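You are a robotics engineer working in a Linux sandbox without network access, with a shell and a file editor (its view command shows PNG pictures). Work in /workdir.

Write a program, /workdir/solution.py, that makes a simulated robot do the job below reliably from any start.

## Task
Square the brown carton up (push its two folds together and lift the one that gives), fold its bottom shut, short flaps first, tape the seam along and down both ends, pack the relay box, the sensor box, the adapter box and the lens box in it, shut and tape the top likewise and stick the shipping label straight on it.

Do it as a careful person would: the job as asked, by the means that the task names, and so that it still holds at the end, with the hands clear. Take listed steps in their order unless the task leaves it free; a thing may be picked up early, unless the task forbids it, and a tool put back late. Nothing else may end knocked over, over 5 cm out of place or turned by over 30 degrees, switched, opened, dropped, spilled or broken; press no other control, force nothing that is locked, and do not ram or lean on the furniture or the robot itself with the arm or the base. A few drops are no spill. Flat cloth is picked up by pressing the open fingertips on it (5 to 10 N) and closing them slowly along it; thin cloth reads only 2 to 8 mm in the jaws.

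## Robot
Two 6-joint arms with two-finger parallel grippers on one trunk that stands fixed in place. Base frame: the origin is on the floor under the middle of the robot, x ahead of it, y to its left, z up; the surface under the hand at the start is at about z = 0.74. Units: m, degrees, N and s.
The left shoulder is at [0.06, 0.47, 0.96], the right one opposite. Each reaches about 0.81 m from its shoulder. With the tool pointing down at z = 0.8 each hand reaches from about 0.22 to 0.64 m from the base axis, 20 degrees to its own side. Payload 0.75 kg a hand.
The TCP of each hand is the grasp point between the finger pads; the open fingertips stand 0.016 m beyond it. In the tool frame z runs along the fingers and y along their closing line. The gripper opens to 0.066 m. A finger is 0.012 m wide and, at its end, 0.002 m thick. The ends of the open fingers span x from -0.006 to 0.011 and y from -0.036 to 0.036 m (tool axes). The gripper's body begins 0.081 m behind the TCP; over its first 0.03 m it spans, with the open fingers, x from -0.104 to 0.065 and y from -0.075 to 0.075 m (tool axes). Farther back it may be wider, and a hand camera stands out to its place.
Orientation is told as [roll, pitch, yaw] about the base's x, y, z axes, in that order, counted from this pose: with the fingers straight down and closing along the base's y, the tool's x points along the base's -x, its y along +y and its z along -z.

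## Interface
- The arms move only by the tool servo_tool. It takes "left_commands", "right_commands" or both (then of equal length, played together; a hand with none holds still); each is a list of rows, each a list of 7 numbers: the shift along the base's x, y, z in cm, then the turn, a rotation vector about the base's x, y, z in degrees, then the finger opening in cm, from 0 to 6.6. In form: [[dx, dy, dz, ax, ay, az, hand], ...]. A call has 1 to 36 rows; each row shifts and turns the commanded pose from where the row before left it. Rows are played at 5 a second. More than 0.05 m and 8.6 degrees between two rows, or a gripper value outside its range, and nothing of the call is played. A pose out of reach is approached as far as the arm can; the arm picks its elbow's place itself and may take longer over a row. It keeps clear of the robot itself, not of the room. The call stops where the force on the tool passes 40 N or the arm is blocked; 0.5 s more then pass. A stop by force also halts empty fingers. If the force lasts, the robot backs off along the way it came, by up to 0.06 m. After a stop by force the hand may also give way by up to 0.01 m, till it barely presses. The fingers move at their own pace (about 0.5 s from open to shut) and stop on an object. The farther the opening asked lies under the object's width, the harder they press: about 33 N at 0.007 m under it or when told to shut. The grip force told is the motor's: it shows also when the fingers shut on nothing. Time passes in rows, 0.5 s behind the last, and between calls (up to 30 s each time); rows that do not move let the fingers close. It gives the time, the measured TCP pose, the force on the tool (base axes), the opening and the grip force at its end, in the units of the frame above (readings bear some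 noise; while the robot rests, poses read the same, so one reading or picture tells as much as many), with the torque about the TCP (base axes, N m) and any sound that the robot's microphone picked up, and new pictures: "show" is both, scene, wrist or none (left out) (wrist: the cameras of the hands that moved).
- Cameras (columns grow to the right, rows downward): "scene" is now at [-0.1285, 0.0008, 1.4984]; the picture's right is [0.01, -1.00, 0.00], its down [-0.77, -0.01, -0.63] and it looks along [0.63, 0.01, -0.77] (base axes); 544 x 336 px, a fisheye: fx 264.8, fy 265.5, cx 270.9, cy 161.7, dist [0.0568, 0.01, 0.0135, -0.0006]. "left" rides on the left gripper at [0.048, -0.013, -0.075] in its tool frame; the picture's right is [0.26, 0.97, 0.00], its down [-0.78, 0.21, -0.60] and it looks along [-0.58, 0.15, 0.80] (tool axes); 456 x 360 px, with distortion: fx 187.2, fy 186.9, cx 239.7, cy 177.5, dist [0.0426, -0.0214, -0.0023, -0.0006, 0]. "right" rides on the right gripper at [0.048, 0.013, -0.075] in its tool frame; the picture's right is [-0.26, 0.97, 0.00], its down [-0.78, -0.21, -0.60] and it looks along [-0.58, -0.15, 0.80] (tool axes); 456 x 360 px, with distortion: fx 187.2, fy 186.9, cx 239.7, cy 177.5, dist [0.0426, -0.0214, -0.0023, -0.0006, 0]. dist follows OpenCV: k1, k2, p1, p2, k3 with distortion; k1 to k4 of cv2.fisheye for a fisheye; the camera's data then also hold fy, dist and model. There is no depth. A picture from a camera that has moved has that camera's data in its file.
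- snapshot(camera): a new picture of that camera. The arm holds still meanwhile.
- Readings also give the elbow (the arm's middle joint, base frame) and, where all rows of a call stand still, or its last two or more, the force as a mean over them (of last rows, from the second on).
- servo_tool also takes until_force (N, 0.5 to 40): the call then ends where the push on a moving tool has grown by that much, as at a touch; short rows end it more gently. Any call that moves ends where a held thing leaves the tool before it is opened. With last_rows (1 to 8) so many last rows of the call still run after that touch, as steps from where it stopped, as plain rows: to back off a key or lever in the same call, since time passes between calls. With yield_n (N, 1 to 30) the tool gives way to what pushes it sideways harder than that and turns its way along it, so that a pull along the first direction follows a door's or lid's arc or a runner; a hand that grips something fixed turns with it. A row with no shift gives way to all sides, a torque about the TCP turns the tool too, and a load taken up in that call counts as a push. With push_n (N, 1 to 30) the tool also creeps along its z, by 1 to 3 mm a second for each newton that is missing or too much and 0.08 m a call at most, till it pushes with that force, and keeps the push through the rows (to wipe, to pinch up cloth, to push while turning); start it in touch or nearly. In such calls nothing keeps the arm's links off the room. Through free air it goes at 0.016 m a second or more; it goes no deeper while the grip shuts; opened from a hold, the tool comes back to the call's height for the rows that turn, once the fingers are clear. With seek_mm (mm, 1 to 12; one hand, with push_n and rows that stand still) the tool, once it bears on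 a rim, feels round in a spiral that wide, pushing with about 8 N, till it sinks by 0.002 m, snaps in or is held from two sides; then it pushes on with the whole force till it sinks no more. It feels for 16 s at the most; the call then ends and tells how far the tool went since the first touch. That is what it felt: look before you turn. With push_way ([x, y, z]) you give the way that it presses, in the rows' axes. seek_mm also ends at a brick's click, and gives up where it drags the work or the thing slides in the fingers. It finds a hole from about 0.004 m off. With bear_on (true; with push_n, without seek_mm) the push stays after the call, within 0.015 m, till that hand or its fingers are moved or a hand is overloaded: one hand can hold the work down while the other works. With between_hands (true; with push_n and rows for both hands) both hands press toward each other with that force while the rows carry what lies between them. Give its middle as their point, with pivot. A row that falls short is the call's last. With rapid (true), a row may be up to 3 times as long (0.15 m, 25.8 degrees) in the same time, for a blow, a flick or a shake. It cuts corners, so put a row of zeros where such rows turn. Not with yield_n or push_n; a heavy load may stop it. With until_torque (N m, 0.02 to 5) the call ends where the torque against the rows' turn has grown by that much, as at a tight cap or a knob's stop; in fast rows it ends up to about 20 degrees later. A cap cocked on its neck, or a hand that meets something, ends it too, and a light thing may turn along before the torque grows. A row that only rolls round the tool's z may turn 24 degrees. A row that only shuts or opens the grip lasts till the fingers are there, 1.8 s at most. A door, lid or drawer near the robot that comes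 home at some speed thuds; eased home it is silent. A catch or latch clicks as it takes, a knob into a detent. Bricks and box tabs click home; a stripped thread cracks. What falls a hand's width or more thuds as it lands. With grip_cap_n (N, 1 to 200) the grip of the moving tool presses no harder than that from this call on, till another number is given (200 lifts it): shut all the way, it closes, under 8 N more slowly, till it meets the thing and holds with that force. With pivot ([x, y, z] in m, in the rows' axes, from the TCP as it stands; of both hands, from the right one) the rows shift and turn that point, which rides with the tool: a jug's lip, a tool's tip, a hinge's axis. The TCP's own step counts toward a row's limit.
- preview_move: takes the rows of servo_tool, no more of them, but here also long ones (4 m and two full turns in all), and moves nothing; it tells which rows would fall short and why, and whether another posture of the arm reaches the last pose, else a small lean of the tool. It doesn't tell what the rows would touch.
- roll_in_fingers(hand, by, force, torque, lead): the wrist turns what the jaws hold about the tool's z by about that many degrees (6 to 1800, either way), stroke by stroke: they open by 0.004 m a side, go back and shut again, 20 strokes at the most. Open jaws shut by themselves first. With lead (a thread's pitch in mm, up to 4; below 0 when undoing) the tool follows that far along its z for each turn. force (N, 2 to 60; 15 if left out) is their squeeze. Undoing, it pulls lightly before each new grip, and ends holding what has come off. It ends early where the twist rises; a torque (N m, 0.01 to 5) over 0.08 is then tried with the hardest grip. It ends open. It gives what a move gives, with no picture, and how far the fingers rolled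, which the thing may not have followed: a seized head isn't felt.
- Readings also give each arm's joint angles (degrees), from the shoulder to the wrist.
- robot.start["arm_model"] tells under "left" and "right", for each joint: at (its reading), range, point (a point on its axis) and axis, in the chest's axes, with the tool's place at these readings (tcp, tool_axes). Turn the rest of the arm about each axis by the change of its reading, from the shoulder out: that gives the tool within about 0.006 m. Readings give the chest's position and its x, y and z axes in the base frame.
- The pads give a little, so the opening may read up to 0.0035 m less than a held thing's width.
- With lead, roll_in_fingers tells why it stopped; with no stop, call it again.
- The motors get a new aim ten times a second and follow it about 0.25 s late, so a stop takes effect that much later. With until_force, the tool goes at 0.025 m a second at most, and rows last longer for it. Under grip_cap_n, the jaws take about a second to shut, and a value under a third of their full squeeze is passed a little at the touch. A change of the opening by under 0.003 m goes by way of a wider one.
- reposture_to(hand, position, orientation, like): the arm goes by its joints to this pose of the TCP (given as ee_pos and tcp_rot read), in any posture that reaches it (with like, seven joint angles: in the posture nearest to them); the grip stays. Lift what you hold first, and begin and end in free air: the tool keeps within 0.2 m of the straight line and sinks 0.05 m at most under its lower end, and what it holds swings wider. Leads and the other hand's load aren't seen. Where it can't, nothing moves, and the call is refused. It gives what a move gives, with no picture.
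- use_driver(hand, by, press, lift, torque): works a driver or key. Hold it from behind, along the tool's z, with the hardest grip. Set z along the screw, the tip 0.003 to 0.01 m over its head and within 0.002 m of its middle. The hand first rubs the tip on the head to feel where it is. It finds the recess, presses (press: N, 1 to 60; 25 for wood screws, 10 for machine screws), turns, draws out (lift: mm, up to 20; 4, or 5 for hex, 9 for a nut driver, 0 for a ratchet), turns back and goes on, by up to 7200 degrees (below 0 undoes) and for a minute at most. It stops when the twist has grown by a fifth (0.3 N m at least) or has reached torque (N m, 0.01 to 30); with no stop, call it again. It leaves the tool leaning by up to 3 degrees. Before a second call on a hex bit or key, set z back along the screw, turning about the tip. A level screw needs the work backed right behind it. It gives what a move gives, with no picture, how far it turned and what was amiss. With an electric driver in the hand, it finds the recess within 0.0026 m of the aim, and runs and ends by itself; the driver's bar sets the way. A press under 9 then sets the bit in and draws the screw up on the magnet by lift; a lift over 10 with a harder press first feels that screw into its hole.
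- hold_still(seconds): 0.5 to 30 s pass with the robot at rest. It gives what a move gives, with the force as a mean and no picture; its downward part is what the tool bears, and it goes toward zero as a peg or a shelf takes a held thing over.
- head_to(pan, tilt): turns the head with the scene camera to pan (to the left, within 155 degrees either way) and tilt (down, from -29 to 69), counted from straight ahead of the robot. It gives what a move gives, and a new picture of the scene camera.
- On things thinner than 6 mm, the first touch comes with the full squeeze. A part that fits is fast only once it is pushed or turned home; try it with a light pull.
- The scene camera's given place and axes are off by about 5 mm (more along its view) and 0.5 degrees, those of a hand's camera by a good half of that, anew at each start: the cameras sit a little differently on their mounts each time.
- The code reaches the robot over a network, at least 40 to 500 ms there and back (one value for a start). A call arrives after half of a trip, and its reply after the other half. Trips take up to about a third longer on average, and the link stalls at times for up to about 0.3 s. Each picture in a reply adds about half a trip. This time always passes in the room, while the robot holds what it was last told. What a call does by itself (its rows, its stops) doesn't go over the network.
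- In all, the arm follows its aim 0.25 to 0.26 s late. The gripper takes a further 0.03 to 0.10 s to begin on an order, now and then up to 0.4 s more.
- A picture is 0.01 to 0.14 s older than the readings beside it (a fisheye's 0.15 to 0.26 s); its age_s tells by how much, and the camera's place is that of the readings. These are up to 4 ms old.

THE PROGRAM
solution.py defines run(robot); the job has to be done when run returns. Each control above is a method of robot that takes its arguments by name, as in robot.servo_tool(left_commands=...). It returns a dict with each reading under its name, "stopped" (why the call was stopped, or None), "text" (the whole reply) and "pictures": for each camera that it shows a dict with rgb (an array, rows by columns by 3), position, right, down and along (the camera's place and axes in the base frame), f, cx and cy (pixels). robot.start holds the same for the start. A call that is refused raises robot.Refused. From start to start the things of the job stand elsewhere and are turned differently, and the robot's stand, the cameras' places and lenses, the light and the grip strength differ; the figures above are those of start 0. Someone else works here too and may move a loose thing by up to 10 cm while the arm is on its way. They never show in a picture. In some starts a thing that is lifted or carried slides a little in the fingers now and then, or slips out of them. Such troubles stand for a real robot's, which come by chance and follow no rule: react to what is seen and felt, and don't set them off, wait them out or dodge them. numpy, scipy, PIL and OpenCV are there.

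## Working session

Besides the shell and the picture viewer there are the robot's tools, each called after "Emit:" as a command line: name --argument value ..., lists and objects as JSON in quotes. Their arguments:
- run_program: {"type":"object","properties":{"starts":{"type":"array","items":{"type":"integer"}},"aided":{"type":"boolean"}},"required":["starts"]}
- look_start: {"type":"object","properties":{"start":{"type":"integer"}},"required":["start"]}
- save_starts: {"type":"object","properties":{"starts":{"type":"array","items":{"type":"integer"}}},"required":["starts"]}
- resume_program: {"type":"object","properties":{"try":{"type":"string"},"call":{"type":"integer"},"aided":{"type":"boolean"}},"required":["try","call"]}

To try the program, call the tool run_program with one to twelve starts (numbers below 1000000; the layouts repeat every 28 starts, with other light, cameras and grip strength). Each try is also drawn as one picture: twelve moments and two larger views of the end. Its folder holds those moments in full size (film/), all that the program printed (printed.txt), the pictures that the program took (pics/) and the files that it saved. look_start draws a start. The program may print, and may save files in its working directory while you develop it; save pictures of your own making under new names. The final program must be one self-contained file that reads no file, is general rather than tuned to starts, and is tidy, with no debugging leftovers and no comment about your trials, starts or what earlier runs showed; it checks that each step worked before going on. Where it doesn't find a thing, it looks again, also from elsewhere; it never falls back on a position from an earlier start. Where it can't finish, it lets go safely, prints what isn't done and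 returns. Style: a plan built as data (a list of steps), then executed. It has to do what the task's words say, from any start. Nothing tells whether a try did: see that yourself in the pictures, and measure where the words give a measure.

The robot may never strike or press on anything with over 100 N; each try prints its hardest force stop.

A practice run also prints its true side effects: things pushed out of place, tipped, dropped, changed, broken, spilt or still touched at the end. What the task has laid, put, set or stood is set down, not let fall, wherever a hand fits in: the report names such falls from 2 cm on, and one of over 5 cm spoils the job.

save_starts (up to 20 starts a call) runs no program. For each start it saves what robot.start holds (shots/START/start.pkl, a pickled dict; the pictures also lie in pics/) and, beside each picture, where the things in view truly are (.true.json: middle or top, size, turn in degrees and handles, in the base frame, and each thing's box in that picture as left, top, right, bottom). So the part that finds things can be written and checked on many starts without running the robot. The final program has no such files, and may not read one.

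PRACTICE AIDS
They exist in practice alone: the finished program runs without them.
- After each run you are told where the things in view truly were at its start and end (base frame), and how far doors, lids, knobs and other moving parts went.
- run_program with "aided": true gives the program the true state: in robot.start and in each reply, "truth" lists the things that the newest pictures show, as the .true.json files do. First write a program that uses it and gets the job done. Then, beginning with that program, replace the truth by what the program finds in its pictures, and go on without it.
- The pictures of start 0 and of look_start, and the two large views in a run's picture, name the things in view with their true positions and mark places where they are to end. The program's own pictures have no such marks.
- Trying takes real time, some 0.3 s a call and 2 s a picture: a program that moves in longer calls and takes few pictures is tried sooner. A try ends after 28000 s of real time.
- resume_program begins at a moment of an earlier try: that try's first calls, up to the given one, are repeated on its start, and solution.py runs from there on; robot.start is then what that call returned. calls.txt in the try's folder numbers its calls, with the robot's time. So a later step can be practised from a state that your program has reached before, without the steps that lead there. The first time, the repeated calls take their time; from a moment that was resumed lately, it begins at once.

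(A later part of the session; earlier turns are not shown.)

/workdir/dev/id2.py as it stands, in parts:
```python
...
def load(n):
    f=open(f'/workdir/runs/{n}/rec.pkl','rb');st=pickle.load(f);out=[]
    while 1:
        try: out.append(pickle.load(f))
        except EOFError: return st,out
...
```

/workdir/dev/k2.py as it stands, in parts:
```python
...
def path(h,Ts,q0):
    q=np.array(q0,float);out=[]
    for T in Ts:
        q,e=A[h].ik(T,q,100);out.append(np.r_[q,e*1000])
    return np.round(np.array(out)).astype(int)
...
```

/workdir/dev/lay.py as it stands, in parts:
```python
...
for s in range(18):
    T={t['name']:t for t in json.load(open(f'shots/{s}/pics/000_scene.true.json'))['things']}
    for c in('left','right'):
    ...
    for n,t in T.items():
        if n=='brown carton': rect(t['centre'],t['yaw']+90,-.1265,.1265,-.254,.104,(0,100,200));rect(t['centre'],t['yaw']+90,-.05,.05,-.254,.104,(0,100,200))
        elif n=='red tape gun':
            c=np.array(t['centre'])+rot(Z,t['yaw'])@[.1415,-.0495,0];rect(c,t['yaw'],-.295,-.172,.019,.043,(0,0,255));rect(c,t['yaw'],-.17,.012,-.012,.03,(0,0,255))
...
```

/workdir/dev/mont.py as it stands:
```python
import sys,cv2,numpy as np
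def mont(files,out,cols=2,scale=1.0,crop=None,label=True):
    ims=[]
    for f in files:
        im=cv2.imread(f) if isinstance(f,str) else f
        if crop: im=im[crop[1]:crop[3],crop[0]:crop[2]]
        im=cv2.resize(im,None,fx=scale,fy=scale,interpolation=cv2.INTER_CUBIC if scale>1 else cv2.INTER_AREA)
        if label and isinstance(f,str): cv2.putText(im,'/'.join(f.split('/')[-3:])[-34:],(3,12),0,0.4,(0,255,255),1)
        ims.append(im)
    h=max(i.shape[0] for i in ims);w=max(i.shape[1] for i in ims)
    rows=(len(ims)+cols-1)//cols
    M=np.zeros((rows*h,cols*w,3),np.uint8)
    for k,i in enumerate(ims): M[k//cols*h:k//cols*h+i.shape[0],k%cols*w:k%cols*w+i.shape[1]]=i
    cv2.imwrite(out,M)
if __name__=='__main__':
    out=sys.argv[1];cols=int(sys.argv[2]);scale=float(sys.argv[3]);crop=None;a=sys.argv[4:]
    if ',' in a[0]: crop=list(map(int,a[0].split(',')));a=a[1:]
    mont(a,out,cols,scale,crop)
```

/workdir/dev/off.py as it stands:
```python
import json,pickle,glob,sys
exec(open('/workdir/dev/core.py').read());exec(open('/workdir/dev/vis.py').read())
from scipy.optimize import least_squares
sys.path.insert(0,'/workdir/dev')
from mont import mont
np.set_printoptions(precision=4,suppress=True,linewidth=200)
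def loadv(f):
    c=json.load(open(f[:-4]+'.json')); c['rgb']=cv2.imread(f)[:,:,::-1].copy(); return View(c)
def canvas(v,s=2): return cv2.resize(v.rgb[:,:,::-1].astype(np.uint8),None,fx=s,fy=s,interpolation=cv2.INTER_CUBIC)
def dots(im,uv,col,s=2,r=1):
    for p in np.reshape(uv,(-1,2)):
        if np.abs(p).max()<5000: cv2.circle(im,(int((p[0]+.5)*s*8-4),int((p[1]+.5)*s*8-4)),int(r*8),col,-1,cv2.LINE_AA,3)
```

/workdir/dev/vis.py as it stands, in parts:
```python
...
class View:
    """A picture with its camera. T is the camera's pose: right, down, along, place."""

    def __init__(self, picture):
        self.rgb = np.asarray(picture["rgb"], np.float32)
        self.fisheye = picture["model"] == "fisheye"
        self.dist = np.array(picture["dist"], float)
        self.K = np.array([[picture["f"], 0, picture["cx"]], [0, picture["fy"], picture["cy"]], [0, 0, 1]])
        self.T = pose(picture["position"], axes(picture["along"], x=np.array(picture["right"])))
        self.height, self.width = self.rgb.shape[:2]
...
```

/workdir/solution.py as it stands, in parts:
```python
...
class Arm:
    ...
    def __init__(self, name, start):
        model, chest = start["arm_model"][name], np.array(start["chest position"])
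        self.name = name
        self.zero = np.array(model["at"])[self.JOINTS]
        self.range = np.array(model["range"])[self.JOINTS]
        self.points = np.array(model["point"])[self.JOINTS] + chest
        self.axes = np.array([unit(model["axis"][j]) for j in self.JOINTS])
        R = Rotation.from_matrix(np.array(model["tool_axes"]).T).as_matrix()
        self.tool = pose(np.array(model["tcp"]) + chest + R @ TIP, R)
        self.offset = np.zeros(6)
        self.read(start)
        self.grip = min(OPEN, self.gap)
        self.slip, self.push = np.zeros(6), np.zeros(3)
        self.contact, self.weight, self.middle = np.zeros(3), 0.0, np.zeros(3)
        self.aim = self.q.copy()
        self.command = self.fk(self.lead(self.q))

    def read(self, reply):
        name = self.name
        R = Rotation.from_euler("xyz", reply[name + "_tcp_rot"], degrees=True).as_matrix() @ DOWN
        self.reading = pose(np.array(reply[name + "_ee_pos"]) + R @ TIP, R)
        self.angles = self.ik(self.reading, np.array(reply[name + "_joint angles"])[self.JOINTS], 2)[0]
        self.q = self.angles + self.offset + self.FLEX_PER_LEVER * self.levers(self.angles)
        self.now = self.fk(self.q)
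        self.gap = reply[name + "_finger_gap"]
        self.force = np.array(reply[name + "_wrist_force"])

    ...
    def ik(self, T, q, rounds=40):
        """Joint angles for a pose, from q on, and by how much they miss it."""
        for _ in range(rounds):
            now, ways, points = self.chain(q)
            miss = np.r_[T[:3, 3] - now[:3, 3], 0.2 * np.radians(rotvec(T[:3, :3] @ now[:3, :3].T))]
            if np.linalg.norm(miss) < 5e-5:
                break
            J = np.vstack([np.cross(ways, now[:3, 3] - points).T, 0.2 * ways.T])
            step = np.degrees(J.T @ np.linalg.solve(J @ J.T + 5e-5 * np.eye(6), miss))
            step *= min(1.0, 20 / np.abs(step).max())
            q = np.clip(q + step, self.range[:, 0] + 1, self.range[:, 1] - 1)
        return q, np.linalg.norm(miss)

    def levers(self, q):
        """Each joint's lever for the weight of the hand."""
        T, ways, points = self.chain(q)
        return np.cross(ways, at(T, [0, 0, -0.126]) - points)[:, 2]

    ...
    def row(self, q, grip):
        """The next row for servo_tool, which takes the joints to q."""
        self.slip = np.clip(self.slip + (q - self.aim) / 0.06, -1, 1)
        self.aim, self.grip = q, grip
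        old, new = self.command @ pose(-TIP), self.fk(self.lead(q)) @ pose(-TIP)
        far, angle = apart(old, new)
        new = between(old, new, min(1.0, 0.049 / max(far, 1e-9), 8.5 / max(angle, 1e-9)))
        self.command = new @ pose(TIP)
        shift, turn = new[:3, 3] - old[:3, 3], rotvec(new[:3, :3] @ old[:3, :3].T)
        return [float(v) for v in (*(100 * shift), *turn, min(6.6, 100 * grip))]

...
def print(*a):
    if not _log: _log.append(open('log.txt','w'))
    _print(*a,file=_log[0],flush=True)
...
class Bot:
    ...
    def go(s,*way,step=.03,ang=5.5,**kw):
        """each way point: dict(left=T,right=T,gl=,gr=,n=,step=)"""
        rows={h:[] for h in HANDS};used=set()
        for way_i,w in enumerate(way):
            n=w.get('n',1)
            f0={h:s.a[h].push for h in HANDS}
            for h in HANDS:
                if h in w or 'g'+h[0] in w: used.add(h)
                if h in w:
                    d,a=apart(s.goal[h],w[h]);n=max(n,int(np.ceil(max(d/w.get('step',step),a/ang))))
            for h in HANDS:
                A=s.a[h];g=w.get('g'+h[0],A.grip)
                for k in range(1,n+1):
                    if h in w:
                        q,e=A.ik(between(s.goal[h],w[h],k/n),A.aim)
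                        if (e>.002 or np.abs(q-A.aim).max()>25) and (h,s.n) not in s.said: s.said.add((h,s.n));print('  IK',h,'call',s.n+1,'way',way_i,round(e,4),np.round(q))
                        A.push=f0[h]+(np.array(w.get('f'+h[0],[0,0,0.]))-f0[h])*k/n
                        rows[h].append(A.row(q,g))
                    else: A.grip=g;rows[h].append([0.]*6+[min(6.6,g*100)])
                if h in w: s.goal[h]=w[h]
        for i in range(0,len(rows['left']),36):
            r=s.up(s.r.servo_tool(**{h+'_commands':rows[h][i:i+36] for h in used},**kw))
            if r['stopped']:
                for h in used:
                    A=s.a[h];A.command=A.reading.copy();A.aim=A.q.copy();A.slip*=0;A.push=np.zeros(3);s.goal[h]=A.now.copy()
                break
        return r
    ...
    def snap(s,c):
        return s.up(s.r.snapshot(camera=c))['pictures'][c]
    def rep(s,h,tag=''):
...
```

View /workdir/view/a.png

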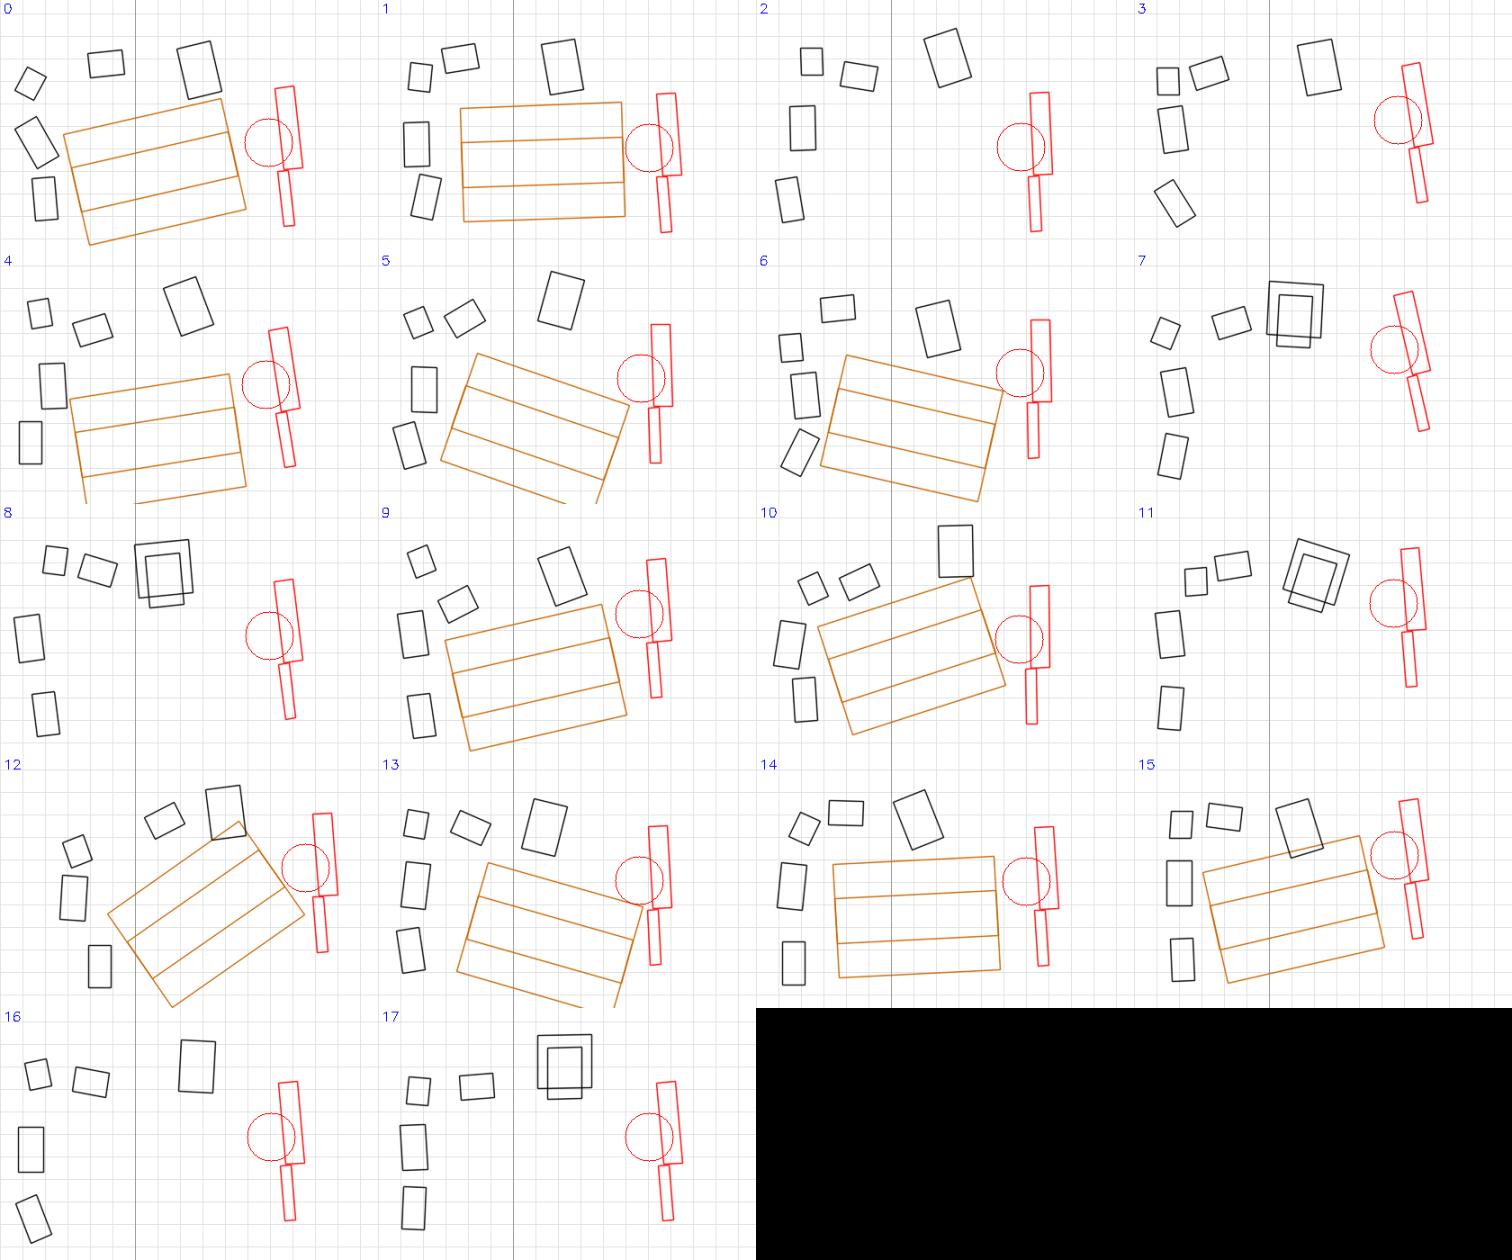

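```bash
cd /workdir; mkdir -p src
cat > src/a_geometry.py <<'E'
"""Squares a flat carton up, closes and tapes its bottom, packs four boxes, seals the top and labels it.

The job is the list PLAN at the end of this file. Each step looks, acts and checks its result.
Poses are 4 x 4 matrices in the base frame; lengths are in m, angles in degrees, forces in N.
"""
import itertools

import cv2
import numpy as np
from scipy.spatial.transform import Rotation

X, Y, Z = np.eye(3)
HANDS = ("left", "right")
SIDE = {"left": 1.0, "right": -1.0}
DOWN = np.diag([-1.0, 1.0, -1.0])
TIP = np.array([0.0025, 0.0, 0.016])
OPEN = 0.066
TABLE = 0.74


class Trouble(Exception):
    """A step did not give what it should."""


# ---------------------------------------------------------------- geometry

def unit(v):
    v = np.asarray(v, float)
    return v / np.linalg.norm(v, axis=-1, keepdims=True)


def sin(degrees):
    return np.sin(np.radians(degrees))


def cos(degrees):
    return np.cos(np.radians(degrees))


def wrap(degrees, period=360.0):
    return (degrees + period / 2) % period - period / 2


def from_rotvec(v):
    return Rotation.from_rotvec(np.radians(v)).as_matrix()


def rot(axis, degrees):
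    return from_rotvec(unit(axis) * degrees)


def rotvec(R):
    return np.degrees(Rotation.from_matrix(R).as_rotvec())


def axes(z, x=None, y=None):
    """The rotation with this z whose x, or y, lies nearest to the one given."""
    z = unit(z)
    if x is None:
        x = np.cross(y, z)
    x = unit(x - np.dot(x, z) * z)
    return np.column_stack([x, np.cross(z, x), z])


def pose(p=(0, 0, 0), R=np.eye(3)):
    T = np.eye(4)
    T[:3, :3], T[:3, 3] = R, p
    return T


def level(x, y, yaw, z=TABLE):
    return pose([x, y, z], rot(Z, yaw))


def yaw_of(T):
    return np.degrees(np.arctan2(T[1, 0], T[0, 0]))


def inv(T):
    return np.linalg.inv(T)


def at(T, points):
    return np.asarray(points, float) @ T[:3, :3].T + T[:3, 3]


def shifted(T, by):
    return pose(T[:3, 3] + by, T[:3, :3])


def turned(T, point, axis, degrees):
    R = rot(axis, degrees)
    return pose(point + R @ (T[:3, 3] - point), R @ T[:3, :3])


def between(A, B, s):
    R = from_rotvec(s * rotvec(B[:3, :3] @ A[:3, :3].T)) @ A[:3, :3]
    return pose(A[:3, 3] + s * (B[:3, 3] - A[:3, 3]), R)


def apart(A, B):
    """How far two poses are from each other: a length and an angle."""
    return np.linalg.norm(B[:3, 3] - A[:3, 3]), np.linalg.norm(rotvec(B[:3, :3] @ A[:3, :3].T))


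def near(A, B, length, angle):
    far, turn = apart(A, B)
    return far < length and turn < angle


class Prism:
    """A convex body: a polygon, given counter-clockwise, drawn out along the z of its pose."""

    def __init__(self, polygon, low, high, T=np.eye(4), colour=None):
        polygon, self.colour = np.asarray(polygon, float), colour
        rings = [at(T, np.c_[polygon, np.full(len(polygon), z)]) for z in (low, high)]
        self.corners = np.vstack(rings)
        self.edges = [(a, b) for ring in rings for a, b in zip(ring, np.roll(ring, -1, 0))] + list(zip(*rings))
        sides = unit(np.cross(np.roll(rings[0], -1, 0) - rings[0], T[:3, 2]))
        self.normals = np.vstack([sides, -T[:3, 2], T[:3, 2]])
        self.offsets = np.sum(self.normals * np.vstack([rings[0], rings[0][0], rings[1][0]]), 1)

    def distance(self, points):
        return (points @ self.normals.T - self.offsets).max(-1)

    def hit(self, eye, points):
        """Which of the rays from the eye through the points meet the body."""
        rate = (points - eye) @ self.normals.T
        reach = (self.offsets - self.normals @ eye) / np.where(np.abs(rate) < 1e-12, 1e-12, rate)
        return np.where(rate < 0, reach, 0).max(-1) < np.where(rate >= 0, reach, np.inf).min(-1)


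def block(x, y, z, T=np.eye(4), colour=None):
    """A cuboid that spans these three ranges."""
    (x0, x1), (y0, y1) = sorted(x), sorted(y)
    return Prism([(x0, y0), (x1, y0), (x1, y1), (x0, y1)], min(z), max(z), T, colour)


def disc(centre, radius, z, colour=None):
    angles = np.arange(0, 360, 15)
    return Prism(np.c_[cos(angles), sin(angles)] * radius * 1.006 + centre, min(z), max(z), colour=colour)


def both(half):
    return -half, half


E
cat > src/b_arms.py <<'E'
# ---------------------------------------------------------------- the arms

class Arm:
    """Kinematics of one soft arm. All poses are those of the point between the fingertips."""

    JOINTS = [0, 1, 3, 4, 5, 6]
    PLAY = np.array([0.15, 0.15, 0.55, 0.2, 0.25, 0.18])
    PLAY_PER_LEVER = np.array([0, 2.2, 0, 0, 0, 0])
    SAG_PER_LEVER = np.array([0, 2.7, 1.5, 0, 0, 0])
    FLEX_PER_LEVER = np.array([0, 0, -0.6, -2.1, 0.6, 0])
    GIVE = np.array([0.4, 0.3, 0.2, 0.8, 0.5, 1.0])
    WRIST = np.array([0, 0, -0.216])
    BALLS = np.array([[0, 0, -0.05, 0.025], [0, -0.045, -0.125, 0.035], [0, 0.045, -0.125, 0.035],
                      [-0.075, 0, -0.145, 0.038], [0.046, 0, -0.091, 0.024], [0, 0, -0.17, 0.045]])

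    def __init__(self, name, start):
        model, chest = start["arm_model"][name], np.array(start["chest position"])
        self.name = name
        self.zero = np.array(model["at"])[self.JOINTS]
        self.range = np.array(model["range"])[self.JOINTS]
        self.points = np.array(model["point"])[self.JOINTS] + chest
        self.axes = unit(np.array(model["axis"])[self.JOINTS])
        self.shoulder = self.points[1]
        R = Rotation.from_matrix(np.array(model["tool_axes"]).T).as_matrix()
        self.tool = pose(np.array(model["tcp"]) + chest + R @ TIP, R)
        self.offset = np.zeros(6)
        self.carry()
        self.read(start)
        self.grip = min(OPEN, self.gap)
        self.restart()
        self.command = self.fk(self.lead(self.q))

    def carry(self, balls=(), weight=0.0, middle=(0, 0, 0), contact=(0, 0, 0)):
        """Notes what the hand holds: its bulk, its weight, and the point with which it presses."""
        self.load, self.weight = np.reshape(balls, (-1, 4)), weight
        self.middle, self.contact = np.array(middle, float), np.array(contact, float)

    def read(self, reply):
        name = self.name
        R = Rotation.from_euler("xyz", reply[name + "_tcp_rot"], degrees=True).as_matrix() @ DOWN
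        self.reading = pose(np.array(reply[name + "_ee_pos"]) + R @ TIP, R)
        self.angles = self.ik(self.reading, np.array(reply[name + "_joint angles"])[self.JOINTS], 2)[0]
        self.q = self.angles + self.offset + self.FLEX_PER_LEVER * self.levers(self.angles)
        self.now = self.fk(self.q)
        self.gap = reply[name + "_finger_gap"]

    def restart(self):
        """Goes on from where the hand is, as the robot does after a stop."""
        self.command, self.goal, self.aim = self.reading.copy(), self.now.copy(), self.q.copy()
        self.slip, self.push = np.zeros(6), np.zeros(3)

    def chain(self, q):
        turns = from_rotvec(self.axes * (q - self.zero)[:, None])
        T, ways, points = np.eye(4), [], []
        for R, way, point in zip(turns, self.axes, self.points):
            ways.append(T[:3, :3] @ way)
            points.append(at(T, point))
            T = T @ pose(point - R @ point, R)
        return T @ self.tool, np.array(ways), np.array(points)

    def fk(self, q):
        return self.chain(q)[0]

    def ik(self, T, q, rounds=40, free_wrist=False):
        """Joint angles for a pose, from q on, and by how much they miss it."""
        limits = self.range + [1, -1]
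        if free_wrist:
            limits[3:] = -720, 720
        for _ in range(rounds):
            now, ways, points = self.chain(q)
            miss = np.r_[T[:3, 3] - now[:3, 3], 0.2 * np.radians(rotvec(T[:3, :3] @ now[:3, :3].T))]
            if np.linalg.norm(miss) < 5e-5:
                break
            J = np.vstack([np.cross(ways, now[:3, 3] - points).T, 0.2 * ways.T])
            step = np.degrees(J.T @ np.linalg.solve(J @ J.T + 5e-5 * np.eye(6), miss))
            q = np.clip(q + step * min(1.0, 20 / np.abs(step).max()), *limits.T)
        return q, np.linalg.norm(miss)

    def posture(self, T, bend=1):
        """The same without a first guess, with the wrist bent to the given side."""
        q = self.ik(T, np.array([35, 20, 100, 0, 60, 0.0]), 80, free_wrist=True)[0]
        if wrap(q[4]) * bend < 0:
            q = q * [1, 1, 1, 1, -1, 1] + [0, 0, 0, 180, 0, 180]
        return self.ik(T, np.clip(wrap(q), *(self.range + [1, -1]).T))

    def stretch(self, T):
        return np.linalg.norm(at(T, self.WRIST) - self.shoulder)

    def balls(self, q):
        """Balls that cover the forearm, the hand and its load: rows of x, y, z and radius."""
        T, _, points = self.chain(q)
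        tips = [[0, side * self.grip / 2, -0.01, 0.01] for side in (-1, 1)]
        hand = np.vstack([tips, self.BALLS, self.load])
        forearm = np.linspace(points[2], points[4], 6)
        return np.vstack([np.c_[at(T, hand[:, :3]), hand[:, 3]], np.c_[forearm, np.full(6, 0.04)]])

    def levers(self, q):
        """Each joint's lever for the weight of the hand."""
        T, ways, points = self.chain(q)
        return np.cross(ways, at(T, [0, 0, -0.126]) - points)[:, 2]

    def lead(self, q):
        """The angles to ask for so that sag, load and friction leave the joints at q."""
        lever = self.levers(q)
        play = self.PLAY + self.PLAY_PER_LEVER * np.abs(lever)
        T, ways, points = self.chain(q)
        give = self.GIVE * (np.cross(ways, at(T, self.contact) - points) @ self.push
                            + np.cross(ways, at(T, self.middle) - points)[:, 2] * self.weight)
        return q - self.offset + (self.SAG_PER_LEVER - self.FLEX_PER_LEVER) * lever + self.slip * play + give

    def command_for(self, q):
        self.slip, self.aim = np.clip(self.slip + (q - self.aim) / 0.06, -1, 1), q
        return self.fk(self.lead(q)) @ pose(-TIP)

    def row(self, q=None):
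        """The next row for servo_tool, which takes the joints to q."""
        old = self.command @ pose(-TIP)
        new = old if q is None else self.command_for(q)
        far, angle = apart(old, new)
        new = between(old, new, min(1.0, 0.049 / max(far, 1e-9), 8.5 / max(angle, 1e-9)))
        self.command = new @ pose(TIP)
        shift, turn = new[:3, 3] - old[:3, 3], rotvec(new[:3, :3] @ old[:3, :3].T)
        return [float(v) for v in (*(100 * shift), *turn, min(6.6, 100 * self.grip))]


def leg(step=0.03, rows=1, **aims):
    """A straight piece of a move.

    For either hand it may give the pose to end at (left), the opening (left_grip) and
    the force to put on what the hand touches (left_push). A hand not named holds still.
    """
    return dict(aims, step=step, rows=rows)


class Rig:
    """The robot: straight moves, moves through free air, pictures and sounds."""

    ROWS_PER_CALL = 36
    MARGIN = 0.025

    def __init__(self, robot):
        self.robot, self.readings = robot, dict(robot.start)
        self.arms = {hand: Arm(hand, self.readings) for hand in HANDS}
        self.left, self.right = self.arms["left"], self.arms["right"]
        self.mounts = {camera: np.eye(4) for camera in ("scene", *HANDS)}
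        self.whites, self.obstacles, self.sounds = {}, {}, ""

    def take(self, reply):
        self.readings.update(reply)
        self.sounds += " ".join(line for line in reply["text"].split("\n") if line.startswith("heard"))
        for arm in self.arms.values():
            arm.read(self.readings)
        return reply

    def heard(self, word):
        return word in self.sounds

    def wait(self, seconds):
        self.take(self.robot.hold_still(seconds=seconds))

    def look(self, camera):
        """A new picture, with the place at which its camera truly is."""
        view = View(self.take(self.robot.snapshot(camera=camera))["pictures"][camera])
        if camera in HANDS:
            view.T = self.arms[camera].now @ inv(self.arms[camera].reading) @ view.T
        view.T = view.T @ self.mounts[camera]
        if camera not in self.whites:
            self.whites[camera] = view.table_colour()
        view.balance(self.whites[camera])
        return view

    def play(self, rows):
        self.sounds = ""
        for first in range(0, max(map(len, rows.values())), self.ROWS_PER_CALL):
            commands = {hand + "_commands": part[first:first + self.ROWS_PER_CALL] for hand, part in rows.items()}
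            stopped = self.take(self.robot.servo_tool(**commands))["stopped"]
            if stopped:
                for hand in rows:
                    self.arms[hand].restart()
                raise Trouble(f"a move was stopped ({stopped})")

    def go(self, *legs):
        """Moves the hands along straight legs."""
        rows = {hand: [] for hand in HANDS if any(key.startswith(hand) for part in legs for key in part)}
        for part in legs:
            count = part["rows"]
            for hand in rows:
                far, angle = apart(self.arms[hand].goal, part.get(hand, self.arms[hand].goal))
                count = max(count, int(np.ceil(max(far / part["step"], angle / 5.5) - 1e-6)))
            for hand in rows:
                arm = self.arms[hand]
                arm.grip = part.get(hand + "_grip", arm.grip)
                if hand not in part and hand + "_push" not in part:
                    rows[hand] += [arm.row()] * count
                    continue
                start, end = arm.goal, part.get(hand, arm.goal)
                pushes = np.linspace(arm.push, part.get(hand + "_push", np.zeros(3)), count + 1)
                for k in range(1, count + 1):
                    arm.push = pushes[k]
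                    q, miss = arm.ik(between(start, end, k / count), arm.aim)
                    if miss > .002 or np.abs(q - arm.aim).max() > 25: note("IK", hand, round(miss, 4), q.round(), once=1)  #D
                    rows[hand].append(arm.row(q))
                arm.goal = end
        self.play(rows)

    def clearance(self, hand, q, other=None):
        """How far an arm at q is from the table, the things on it and the other arm."""
        partner = self.right if hand == "left" else self.left
        balls, others = self.arms[hand].balls(q), partner.balls(partner.aim if other is None else other)
        points = balls[:, :3]
        gaps = [points[:, 2] - TABLE, (np.linalg.norm(points[:, None] - others[:, :3], axis=2) - others[:, 3]).min(1)]
        gaps += [body.distance(points) for body in self.obstacles.values()]
        return (np.min(gaps, 0) - balls[:, 3]).min()

    def route(self, hand, q):
        """A way by the joints to q, arched as far as it takes to keep clear."""
        start, shares, best = self.arms[hand].aim, np.linspace(0, 1, 17), None
        ends = [self.clearance(hand, end) - 0.003 for end in (start, q)]
        wanted = np.minimum(self.MARGIN, np.minimum(ends[0] + 0.1 * shares, ends[1] + 0.1 * shares[::-1]))
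        for lift, swing in itertools.product((0, 8, 16, 26, 36), (0, -15, -30)):
            way = start + np.outer(shares, q - start) + np.outer(sin(180 * shares), [swing, -lift, 0, 0, 0, 0])
            room = min(self.clearance(hand, point) - least for point, least in zip(way, wanted))
            if best is None or room > best[0]:
                best = room, way
            if room >= 0:
                break
        if best[0] < 0 or lift or swing: note("route", hand, lift, swing, round(best[0], 3), np.round(ends, 3))  #D
        return best[1]

    def travel(self, hand, T, bend=1, grip=None):
        """Takes a hand through free air to a pose."""
        arm = self.arms[hand]
        q, miss = arm.posture(T, bend)
        if miss > .002: note("IK travel", hand, round(miss, 4), q.round())  #D
        if miss > 0.02:
            raise Trouble(f"the {hand} hand cannot reach where it has to go")
        arm.grip, arm.push = arm.grip if grip is None else grip, np.zeros(3)
        way = self.route(hand, q)
        spans = [apart(arm.fk(a), arm.fk(b)) + (np.abs(b - a).max(),) for a, b in zip(way, way[1:])]
        times = np.r_[0, np.cumsum(np.max(np.array(spans) / [0.038, 7.0, 10.0], 1) + 1e-6)]
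        moments = np.linspace(0, times[-1], int(times[-1]) + 2)[1:]
        arm.goal = arm.fk(q)
        self.play({hand: [arm.row(np.array([np.interp(t, times, joint) for joint in way.T])) for t in moments]})
        if not near(arm.now, arm.goal, 0.008, 3) or np.abs(arm.q - q).max() > 30:
            note("resync", hand, np.round(apart(arm.now, arm.goal), 3), arm.q.round(), q.round())  #D
            self.reposture(hand, q)

    def reposture(self, hand, q):
        """Has the robot itself take an arm to q, which also brings its command and ours together again."""
        arm = self.arms[hand]
        T = arm.command_for(q)
        angles = Rotation.from_matrix(T[:3, :3] @ DOWN).as_euler("xyz", degrees=True)
        try:
            self.take(self.robot.reposture_to(hand=hand, position=T[:3, 3].tolist(), orientation=angles.tolist(),
                                              like=np.insert(q, 2, 0).tolist()))
        except self.robot.Refused as refusal:
            raise Trouble(f"the {hand} arm cannot get into its posture") from refusal
        arm.command, arm.goal = T @ pose(TIP), arm.fk(q)

    def lift(self, by, *hands):
        self.go(leg(**{hand: shifted(self.arms[hand].goal, Z * by) for hand in hands}))

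    def park(self, *hands):
        """Takes hands to the side, where they hide nothing from the scene camera."""
        for hand in hands:
            side = SIDE[hand]
            self.travel(hand, pose([0.30, 0.34 * side - 0.04, 1.04], rot(X, -25 * side) @ rot(Z, -45 * side) @ DOWN))


E
cat > src/c_vision.py <<'E'
# ---------------------------------------------------------------- pictures

# Hue, its half width, and the least saturation and brightness, once the table reads white.
COLOURS = {"card": (35, 14, 0.2, 0.1), "tape": (33, 14, 0.58, 0.1), "yellow": (49, 10, 0.3, 0.12),
           "green": (130, 35, 0.2, 0.1), "red": (2, 14, 0.3, 0.12), "blue": (228, 25, 0.25, 0.1)}


def ramp(values, middle, half_width):
    return np.clip(0.5 + (values - middle) / (2 * half_width), 0, 1).astype(np.float32)


def sample(image, pixels):
    flat = np.clip(pixels, -1e3, 1e4).astype(np.float32).reshape(-1, pixels.shape[-2], 2)
    parts = [cv2.remap(image, flat[k:k + 30000], None, cv2.INTER_LINEAR) for k in range(0, len(flat), 30000)]
    return np.concatenate(parts).reshape(pixels.shape[:-1] + image.shape[2:])


class View:
    """A picture with its camera. T is the camera's pose: right, down, along, place."""

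    def __init__(self, picture):
        self.rgb = np.asarray(picture["rgb"], np.float32)
        self.fisheye = picture["model"] == "fisheye"
        self.dist = np.array(picture["dist"], float)
        self.focal, self.centre = np.array([picture["f"], picture["fy"]]), np.array([picture["cx"], picture["cy"]])
        self.T = pose(picture["position"], axes(picture["along"], x=np.array(picture["right"])))
        self.hue = self.saturation = self.value = None
        self.maps = {}

    def project(self, points, T=None):
        x, y, z = np.moveaxis(at(inv(self.T if T is None else T), points), -1, 0)
        d = self.dist
        if self.fisheye:
            r = np.hypot(x, y) + 1e-12
            t = np.arctan2(r, z)
            k = t * (1 + d[0] * t ** 2 + d[1] * t ** 4 + d[2] * t ** 6 + d[3] * t ** 8) / r
            u, v = x * k, y * k
        else:
            z = np.maximum(z, np.hypot(x, y) / 2 + 1e-9)
            x, y = x / z, y / z
            r2 = x * x + y * y
            k = 1 + d[0] * np.minimum(r2, 2.5) + d[1] * np.minimum(r2, 2.5) ** 2 + d[4] * np.minimum(r2, 2.5) ** 3
            u = x * k + 2 * d[2] * x * y + d[3] * (r2 + 2 * x * x)
            v = y * k + 2 * d[3] * x * y + d[2] * (r2 + 2 * y * y)
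        return np.stack([u, v], -1) * self.focal + self.centre

    def table_colour(self):
        """The colour of the bare table in this picture, and so the camera's white."""
        spots = np.stack(np.meshgrid(np.arange(0.28, 0.7, 0.005), np.arange(-0.42, 0.25, 0.005), TABLE), -1)
        colours = sample(self.rgb, self.project(spots.reshape(-1, 3)))
        top = colours.max(1)
        grey = colours[(colours.min(1) > 0.72 * top) & (top > 90)]
        if len(grey) < 50:
            raise Trouble("the table is not in view")
        unclipped = grey[grey.max(1) < 250]
        tint = np.median(unit(unclipped if len(unclipped) > 50 else grey), 0)
        return tint / tint.max() * np.percentile(grey.max(1), 75)

    def balance(self, white):
        even = (self.rgb / white).astype(np.float32)
        self.hue, self.saturation, self.value = cv2.split(cv2.cvtColor(even, cv2.COLOR_RGB2HSV))

    def map(self, colour):
        """How much each pixel has this colour, from 0 to 1."""
        if colour not in self.maps:
            grey = 1 - ramp(self.saturation, 0.2, 0.06)
            if colour == "light":
                share = grey * ramp(self.value, 0.36, 0.08)
            elif colour == "white":
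                share = grey * ramp(self.value, 0.75, 0.1)
            elif colour == "dark":
                share = 1 - ramp(self.value, 0.6, 0.1)
                share *= 1 - ramp(self.saturation * self.value, 0.1, 0.03)
            else:
                hue, width, saturation, value = COLOURS[colour]
                share = ((1 - ramp(np.abs(wrap(self.hue - hue)), width, 4))
                         * ramp(self.saturation, saturation, 0.06) * ramp(self.value, value, 0.04))
            self.maps[colour] = cv2.GaussianBlur(share, (0, 0), 0.6)
        return self.maps[colour]

    def share(self, colour, points):
        """The part of these points at which the picture shows the colour."""
        return float(sample(self.map(colour), self.project(np.reshape(points, (-1, 3)))).mean())


class Rim:
    """Points on the outline that a shape, a list of prisms, shows to a camera."""

    def __init__(self, shape, T, view, spacing=3.0, behind="light"):
        eye = at(inv(T), view.T[:3, 3])
        self.view, self.behind = view, behind
        points, ways, colours = [], [], []
        for body in shape:
            for a, b in body.edges if body.colour else ():
                pixel = np.linalg.norm(a - eye) / view.focal[0]
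                count = int(np.linalg.norm(b - a) / pixel / spacing + 0.7)
                points += [a + (b - a) * (k + 0.5) / count for k in range(count)]
                ways += [b - a] * count
                colours += [body.colour] * count
        points, ways = np.array(points), unit(ways)
        across = unit(np.cross(ways, points - eye)) * np.linalg.norm(points - eye, axis=1)[:, None] / view.focal[0]
        covered = {o: np.any([body.hit(eye, points + o * across) for body in shape], 0) for o in (-2, -0.05, 0.05, 2)}
        left, right = covered[-2] | covered[-0.05], covered[2] | covered[0.05]
        keep = left != right
        self.points, self.colours = points[keep], np.array(colours)[keep]
        self.ways = (ways * np.where(right, -1, 1)[:, None])[keep]

    def pixels(self, T, camera=None):
        """Where the points are in the picture, and the way out of the shape there."""
        spots = self.view.project(self.points @ np.swapaxes(T[..., :3, :3], -1, -2) + T[..., None, :3, 3], camera)
        ahead = (self.points + 0.001 * self.ways) @ np.swapaxes(T[..., :3, :3], -1, -2) + T[..., None, :3, 3]
        along = self.view.project(ahead, camera) - spots + 1e-9
        return spots, unit(along[..., ::-1] * [1, -1])

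    def own_colour(self, pixels):
        """How much the picture has each point's colour at its pixels; the points run along the last axis but one."""
        return sum(sample(self.view.map(colour), pixels) * (self.colours == colour) for colour in set(self.colours))

    def score(self, poses, gap):
        """For each pose, the part of the outline that has the shape inside it and the background outside."""
        spots, out = self.pixels(poses)
        inner, outer = spots - gap * out, spots + gap * out
        inside, outside = self.own_colour(inner), sample(self.view.map(self.behind), outer)
        return np.mean(inside * outside - 0.3 * self.own_colour(outer), -1)

    def edges(self, T, reach, camera=None):
        """Finds the edge of the shape within reach pixels of each point: which points, where, and its normal."""
        spots, out = self.pixels(T, camera)
        offsets = np.arange(-reach - 2, reach + 2.1, 0.5)
        line = spots + offsets[:, None, None] * out
        inside, outside = self.own_colour(line), sample(self.view.map(self.behind), line)
        rgb = sample(self.view.rgb, line)
        slope = np.linalg.norm(rgb[5:-3] - rgb[3:-5], axis=-1)
        fitting = np.maximum(inside[:-8], inside[2:-6]) * np.maximum(outside[8:], outside[6:-2])
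        offsets = offsets[4:-4, None]
        best, each = np.argmax(fitting * slope / (1 + (offsets / reach) ** 2), 0), np.arange(len(spots))
        weights = np.maximum(slope - 0.5 * slope[best, each], 0) * (np.abs(offsets - offsets[best, 0]) < 1.3) + 1e-9
        found = fitting[best, each] > 0.35
        place = spots + out * (np.sum(weights * offsets, 0) / weights.sum(0))[:, None]
        return found, place[found], out[found]

    def misses(self, edges, T, camera=None):
        found, place, out = edges
        return np.sum((place - self.view.project(at(T, self.points[found]), camera)) * out, 1)


def improve(misses, x, spread, scale):
    """Robust Gauss-Newton steps on misses in pixels; spread is how far each unknown is expected to lie from 0."""
    spread, free = np.array(spread, float), np.flatnonzero(spread)
    now = misses(x)
    J = np.column_stack([(misses(x + 0.01 * spread * (np.arange(len(x)) == k)) - now) / 0.01 for k in free])
    step, scaled = np.zeros(len(free)), x[free] / spread[free]
    for _ in range(5):
        weights = 0.5 / (1 + ((now + J @ step) / scale) ** 2) / max(1.0, scale) ** 2
        step = -np.linalg.solve(J.T @ (J * weights[:, None]) + np.eye(len(free)), J.T @ (weights * now) + scaled)
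    x = x.copy()
    x[free] += step * spread[free]
    return x


def nudge(x):
    """The pose given by a shift and a rotation vector; two more numbers, if given, skew y along x and along z."""
    T = pose(x[:3], from_rotvec(x[3:6]))
    if len(x) > 6:
        T[:3, 0] += T[:3, 1] * np.radians(x[6])
        T[:3, 2] += T[:3, 1] * np.radians(x[7])
    return T


def on_table(shift=0.02, turn=10.0, skew=0.0, lean=0.0):
    """The freedom of a thing that rests on the table, as a spread for fit."""
    return [shift, shift, 0, 0, 0, turn, skew, lean]


class Fit:
    """The pose T near a guess at which a shape's outline lies on the edges in the pictures."""

    def __init__(self, views, shape, guess, spread, reach=4, behind="light"):
        x, spread = np.zeros(9), [*spread, 0.3]
        for reach in (reach, reach * 0.6, 2.5, 2):
            T = guess @ nudge(x)
            self.rims = [Rim(shape, T, view, 2.0, behind) for view in views]
            self.edges = [rim.edges(T, max(2, reach)) for rim in self.rims]
            x = improve(lambda v: self.misses(guess @ nudge(v)) - v[8], x, spread, max(0.5, reach / 3))
        self.T, self.skew, self.lean = guess @ nudge(x[:6]), x[6], x[7]
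        self.count = int(np.sum(np.abs(self.misses(guess @ nudge(x)) - x[8]) < 0.8))
        self.quality = self.count / max(1, sum(len(rim.points) for rim in self.rims))
        self.x, self.full = x, guess @ nudge(x)  #D

    def misses(self, T):
        return np.concatenate([rim.misses(edges, T) for rim, edges in zip(self.rims, self.edges)])


def search(view, shape, centre, shift, turn, behind="light"):
    """The few poses on a grid about a level pose at which a shape suits the picture best."""
    pixel = np.linalg.norm(centre[:3, 3] - view.T[:3, 3]) / view.focal[0]
    size = max(np.linalg.norm(body.corners[:, :2], axis=1).max() for body in shape)
    step = max(2 * pixel, min(shift / 12, size / 6))
    steps = np.arange(-round(shift / step), round(shift / step) + 1) * step
    shifts = np.stack(np.meshgrid(steps, steps, 0.0), -1).reshape(-1, 3)
    count, found = round(np.radians(turn) * size / step), []
    for angle in np.arange(-count, count + 1) * np.degrees(step / size):
        T = centre @ pose(R=rot(Z, angle))
        poses = np.repeat(T[None], len(shifts), 0)
        poses[:, :3, 3] += shifts
        scores = Rim(shape, T, view, size / pixel / 6, behind).score(poses, 0.7 * step / pixel)
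        found += [(scores[k], poses[k]) for k in np.argsort(-scores)[:2]]
    return [T for _, T in sorted(found, key=lambda entry: -entry[0])[:4]], 1.5 * step / pixel + 1


def locate(view, shape, centre, shift, turn, spread=on_table(), behind="light"):
    """Searches for a shape and fits it."""
    guesses, reach = search(view, shape, centre, shift, turn, behind)
    return max((Fit([view], shape, T, spread, reach, behind) for T in guesses), key=lambda fit: fit.quality)


E
cat > src/d_things.py <<'E'
# ---------------------------------------------------------------- the things

CARD = 0.0035
LENGTH, WIDTH = 0.21, 0.15
WALL, FLAP = 0.101, 0.075
HALF_LENGTH, HALF_WIDTH = LENGTH / 2 + CARD, WIDTH / 2 + CARD
HALF_FLAT = (LENGTH + WIDTH) / 2

# Length, width, height and colour.
BOXES = {"relay": (0.1, 0.056, 0.03, "green"), "sensor": (0.095, 0.05, 0.032, "yellow"),
         "adapter": (0.075, 0.054, 0.034, "blue"), "lens": (0.06, 0.048, 0.045, "red")}


def flat_carton():
    """The carton folded flat, about its middle, with y from its right fold to its left one."""
    parts, long, short = [], WALL / 2 + FLAP, WALL / 2 + FLAP - CARD
    for y, z, half in (((-0.03, 0.18), 0, long), ((-0.18, -0.03), CARD, short),
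                       ((0.03, 0.18), 1.7 * CARD, short), ((-0.18, 0.03), 2.5 * CARD, long)):
        parts += [block(both(WALL / 2), y, (z, z + CARD), colour="card"),
                  block(both(half), (y[0] + 0.001, y[1] - 0.001), (z, z + CARD), colour="card")]
    return parts


def box_shape(name):
    length, width, height, colour = BOXES[name]
    return [block(both(length / 2), both(width / 2), (0, height), colour=colour)]


def gun_shape():
    """The tape gun about the middle of its roller, with x from the handle to the nose and y toward the roll."""
    return [block((-0.295, -0.172), (0.019, 0.043), both(0.017), colour="red"),
            disc((-0.106, 0.056), 0.054, both(0.025), colour="card"),
            block((-0.172, 0.012), (-0.012, 0.043), both(0.029))]


def feeder_shape():
    """The label feeder, with x away from the label's free end."""
    return [block(both(0.059), both(0.06), (0, 0.074), colour="dark")]


E
cat > dev/make.sh <<'E'
cd /workdir
if [ "$1" = final ]; then cat src/*.py | grep -v '#D$' > solution.py; else cat src/*.py dev/harness.py "$@" > solution.py; fi
python3 -m py_compile solution.py
E
cat > dev/lib.py <<'E'
import json,pickle,glob,sys,time,os
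def note(*a,**k): print(*a)
for f in sorted(glob.glob('/workdir/src/*.py')): exec(compile(open(f).read(),f,'exec'))
sys.path.insert(0,'/workdir/dev')
from mont import mont
np.set_printoptions(precision=4,suppress=True,linewidth=200)
def loadv(f,white=None):
    c=json.load(open(f[:-4]+'.json')); c['rgb']=cv2.imread(f)[:,:,::-1].copy(); v=View(c); v.balance(v.table_colour() if white is None else white); return v
def canvas(v,s=2): return cv2.resize(v.rgb[:,:,::-1].astype(np.uint8),None,fx=s,fy=s,interpolation=cv2.INTER_CUBIC)
def dots(im,uv,col,s=2,r=1):
    for p in np.reshape(uv,(-1,2)):
        if np.abs(p).max()<5000: cv2.circle(im,(int((p[0]+.5)*s*8-4),int((p[1]+.5)*s*8-4)),int(r*8),col,-1,cv2.LINE_AA,3)
def draw(im,fit,s=2,k=0,r=1):
    rim,e=fit.rims[k],fit.edges[k];uv=rim.pixels(fit.full)[0];ok=np.zeros(len(uv),bool);ok[e[0]]=np.abs(rim.misses(e,fit.full)-fit.x[8])<.8
    dots(im,uv[ok],(0,255,0),s,r);dots(im,uv[~ok],(255,0,255),s,r)
def recs(run):
    f=open(glob.glob(f'/workdir/runs/{run}*')[0]+'/rec.pkl','rb');out=[]
    while True:
        try: out.append(pickle.load(f))
        except EOFError: return out
E
cat > dev/t1.py <<'E'
exec(open('/workdir/dev/lib.py').read())
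ims=[]
for s in (0,1,4,5,6,9,10,12,13,14,15,22):
    v=loadv(f'shots/{s}/pics/000_scene.png');T={t['name']:t for t in json.load(open(f'shots/{s}/pics/000_scene.true.json'))['things']}
    im=canvas(v,3);t0=time.time();o=[]
    def rep(n,f,t=None,per=180):
        draw(im,f,3);o.append(f'{n} q{f.quality:.2f} s{f.x[8]:.1f}'+('' if t is None else f' {(f.T[0,3]-t[0,3])*1e3:.0f},{(f.T[1,3]-t[1,3])*1e3:.0f},{wrap(yaw_of(f.T)-yaw_of(t),per):.0f}'))
    tp=lambda n,a=0:level(*T[n]['centre'][:2],T[n]['yaw']+a) if n in T else None
    rep('C',locate(v,flat_carton(),level(.4,-.05,0),.14,45),tp('brown carton',90)@pose([0,-.075,0]))
    for n in BOXES: rep(n[0],locate(v,box_shape(n),level(.5,.1,0),.22,90),tp(n+' box'))
    g=tp('red tape gun');rep('G',locate(v,gun_shape(),level(.6,-.33,0,.769),.16,35),None if g is None else g@pose([.1415,-.0495,0]))
    print(s,round(time.time()-t0,1),' | '.join(o));ims.append(im[300:840,330:1110])
mont(ims,'view/a.png',3,.7)
E
python3 dev/t1.py
```

```text
0 3.8 C q0.81 s0.1 -1,-2,-0 | r q0.51 s-0.0 1,0,-1 | s q0.87 s-0.1 1,-1,0 | a q0.77 s-0.1 1,-2,0 | l q0.90 s-0.2 2,-2,-0 | G q0.79 s-0.4 1,1,-0
1 3.8 C q0.72 s0.2 13,-5,0 | r q0.63 s-0.0 14,-5,-1 | s q0.48 s-0.0 12,-5,1 | a q0.94 s0.0 15,-5,1 | l q0.78 s-0.1 14,-5,0 | G q0.73 s-0.4 16,-2,1
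4 3.7 C q0.74 s-0.2 3,10,0 | r q0.73 s-0.1 0,11,0 | s q0.77 s-0.1 -1,9,1 | a q0.93 s-0.1 -0,11,1 | l q0.66 s-0.1 0,12,-1 | G q0.83 s-0.4 6,17,1
5 3.4 C q0.81 s0.3 -2,1,1 | r q0.84 s-0.0 -1,4,-0 | s q0.77 s0.1 -2,4,-0 | a q0.90 s-0.1 1,4,-1 | l q0.69 s-0.0 1,5,1 | G q0.78 s-0.3 2,7,1
6 3.6 C q0.83 s0.1 10,19,0 | r q0.55 s-0.1 11,20,1 | s q0.87 s-0.1 10,20,0 | a q0.85 s-0.1 12,20,-3 | l q0.80 s-0.1 11,21,-1 | G q0.82 s-0.3 12,24,1
9 3.8 C q0.84 s0.1 2,-1,1 | r q0.70 s-0.1 1,-1,1 | s q0.93 s-0.0 2,-1,-0 | a q0.86 s-0.1 3,-1,0 | l q0.42 s-0.0 4,0,-0 | G q0.63 s-0.3 5,1,-0
10 3.8 C q0.79 s0.3 6,0,-1 | r q0.72 s-0.1 11,2,-1 | s q0.75 s-0.1 8,3,0 | a q0.93 s-0.0 12,1,1 | l q0.69 s-0.1 13,2,-0 | G q0.74 s-0.4 8,3,-0
12 3.5 C q0.83 s0.2 5,1,1 | r q0.80 s-0.0 2,2,0 | s q0.82 s-0.1 2,1,1 | a q0.88 s-0.1 5,4,-1 | l q0.65 s-0.1 3,4,-0 | G q0.57 s-0.3 10,3,-1
13 3.9 C q0.62 s-0.3 2,2,0 | r q0.86 s-0.2 0,-1,0 | s q0.87 s-0.1 2,-3,-1 | a q0.90 s-0.2 -0,1,-0 | l q0.87 s-0.2 -2,-0,1 | G q0.72 s-0.4 6,5,-1
14 3.6 C q0.81 s-0.0 7,2,1 | r q0.82 s-0.1 10,1,-0 | s q0.78 s-0.1 7,1,-0 | a q0.88 s-0.1 10,1,-0 | l q0.87 s-0.1 9,1,1 | G q0.81 s-0.4 8,6,0
15 3.3 C q0.78 s0.3 21,3,0 | r q0.78 s-0.0 22,6,-1 | s q0.91 s-0.0 19,5,1 | a q0.88 s-0.0 25,6,-1 | l q0.82 s-0.0 26,7,1 | G q0.52 s-0.2 23,3,-1
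22 3.2 C q0.79 s-0.1 -6,3,1 | r q0.75 s-0.1 -6,3,-0 | s q0.89 s-0.1 -6,1,1 | a q0.93 s-0.1 -7,4,0 | l q0.85 s-0.1 -8,3,-1 | G q0.79 s-0.4 -0,11,1
```

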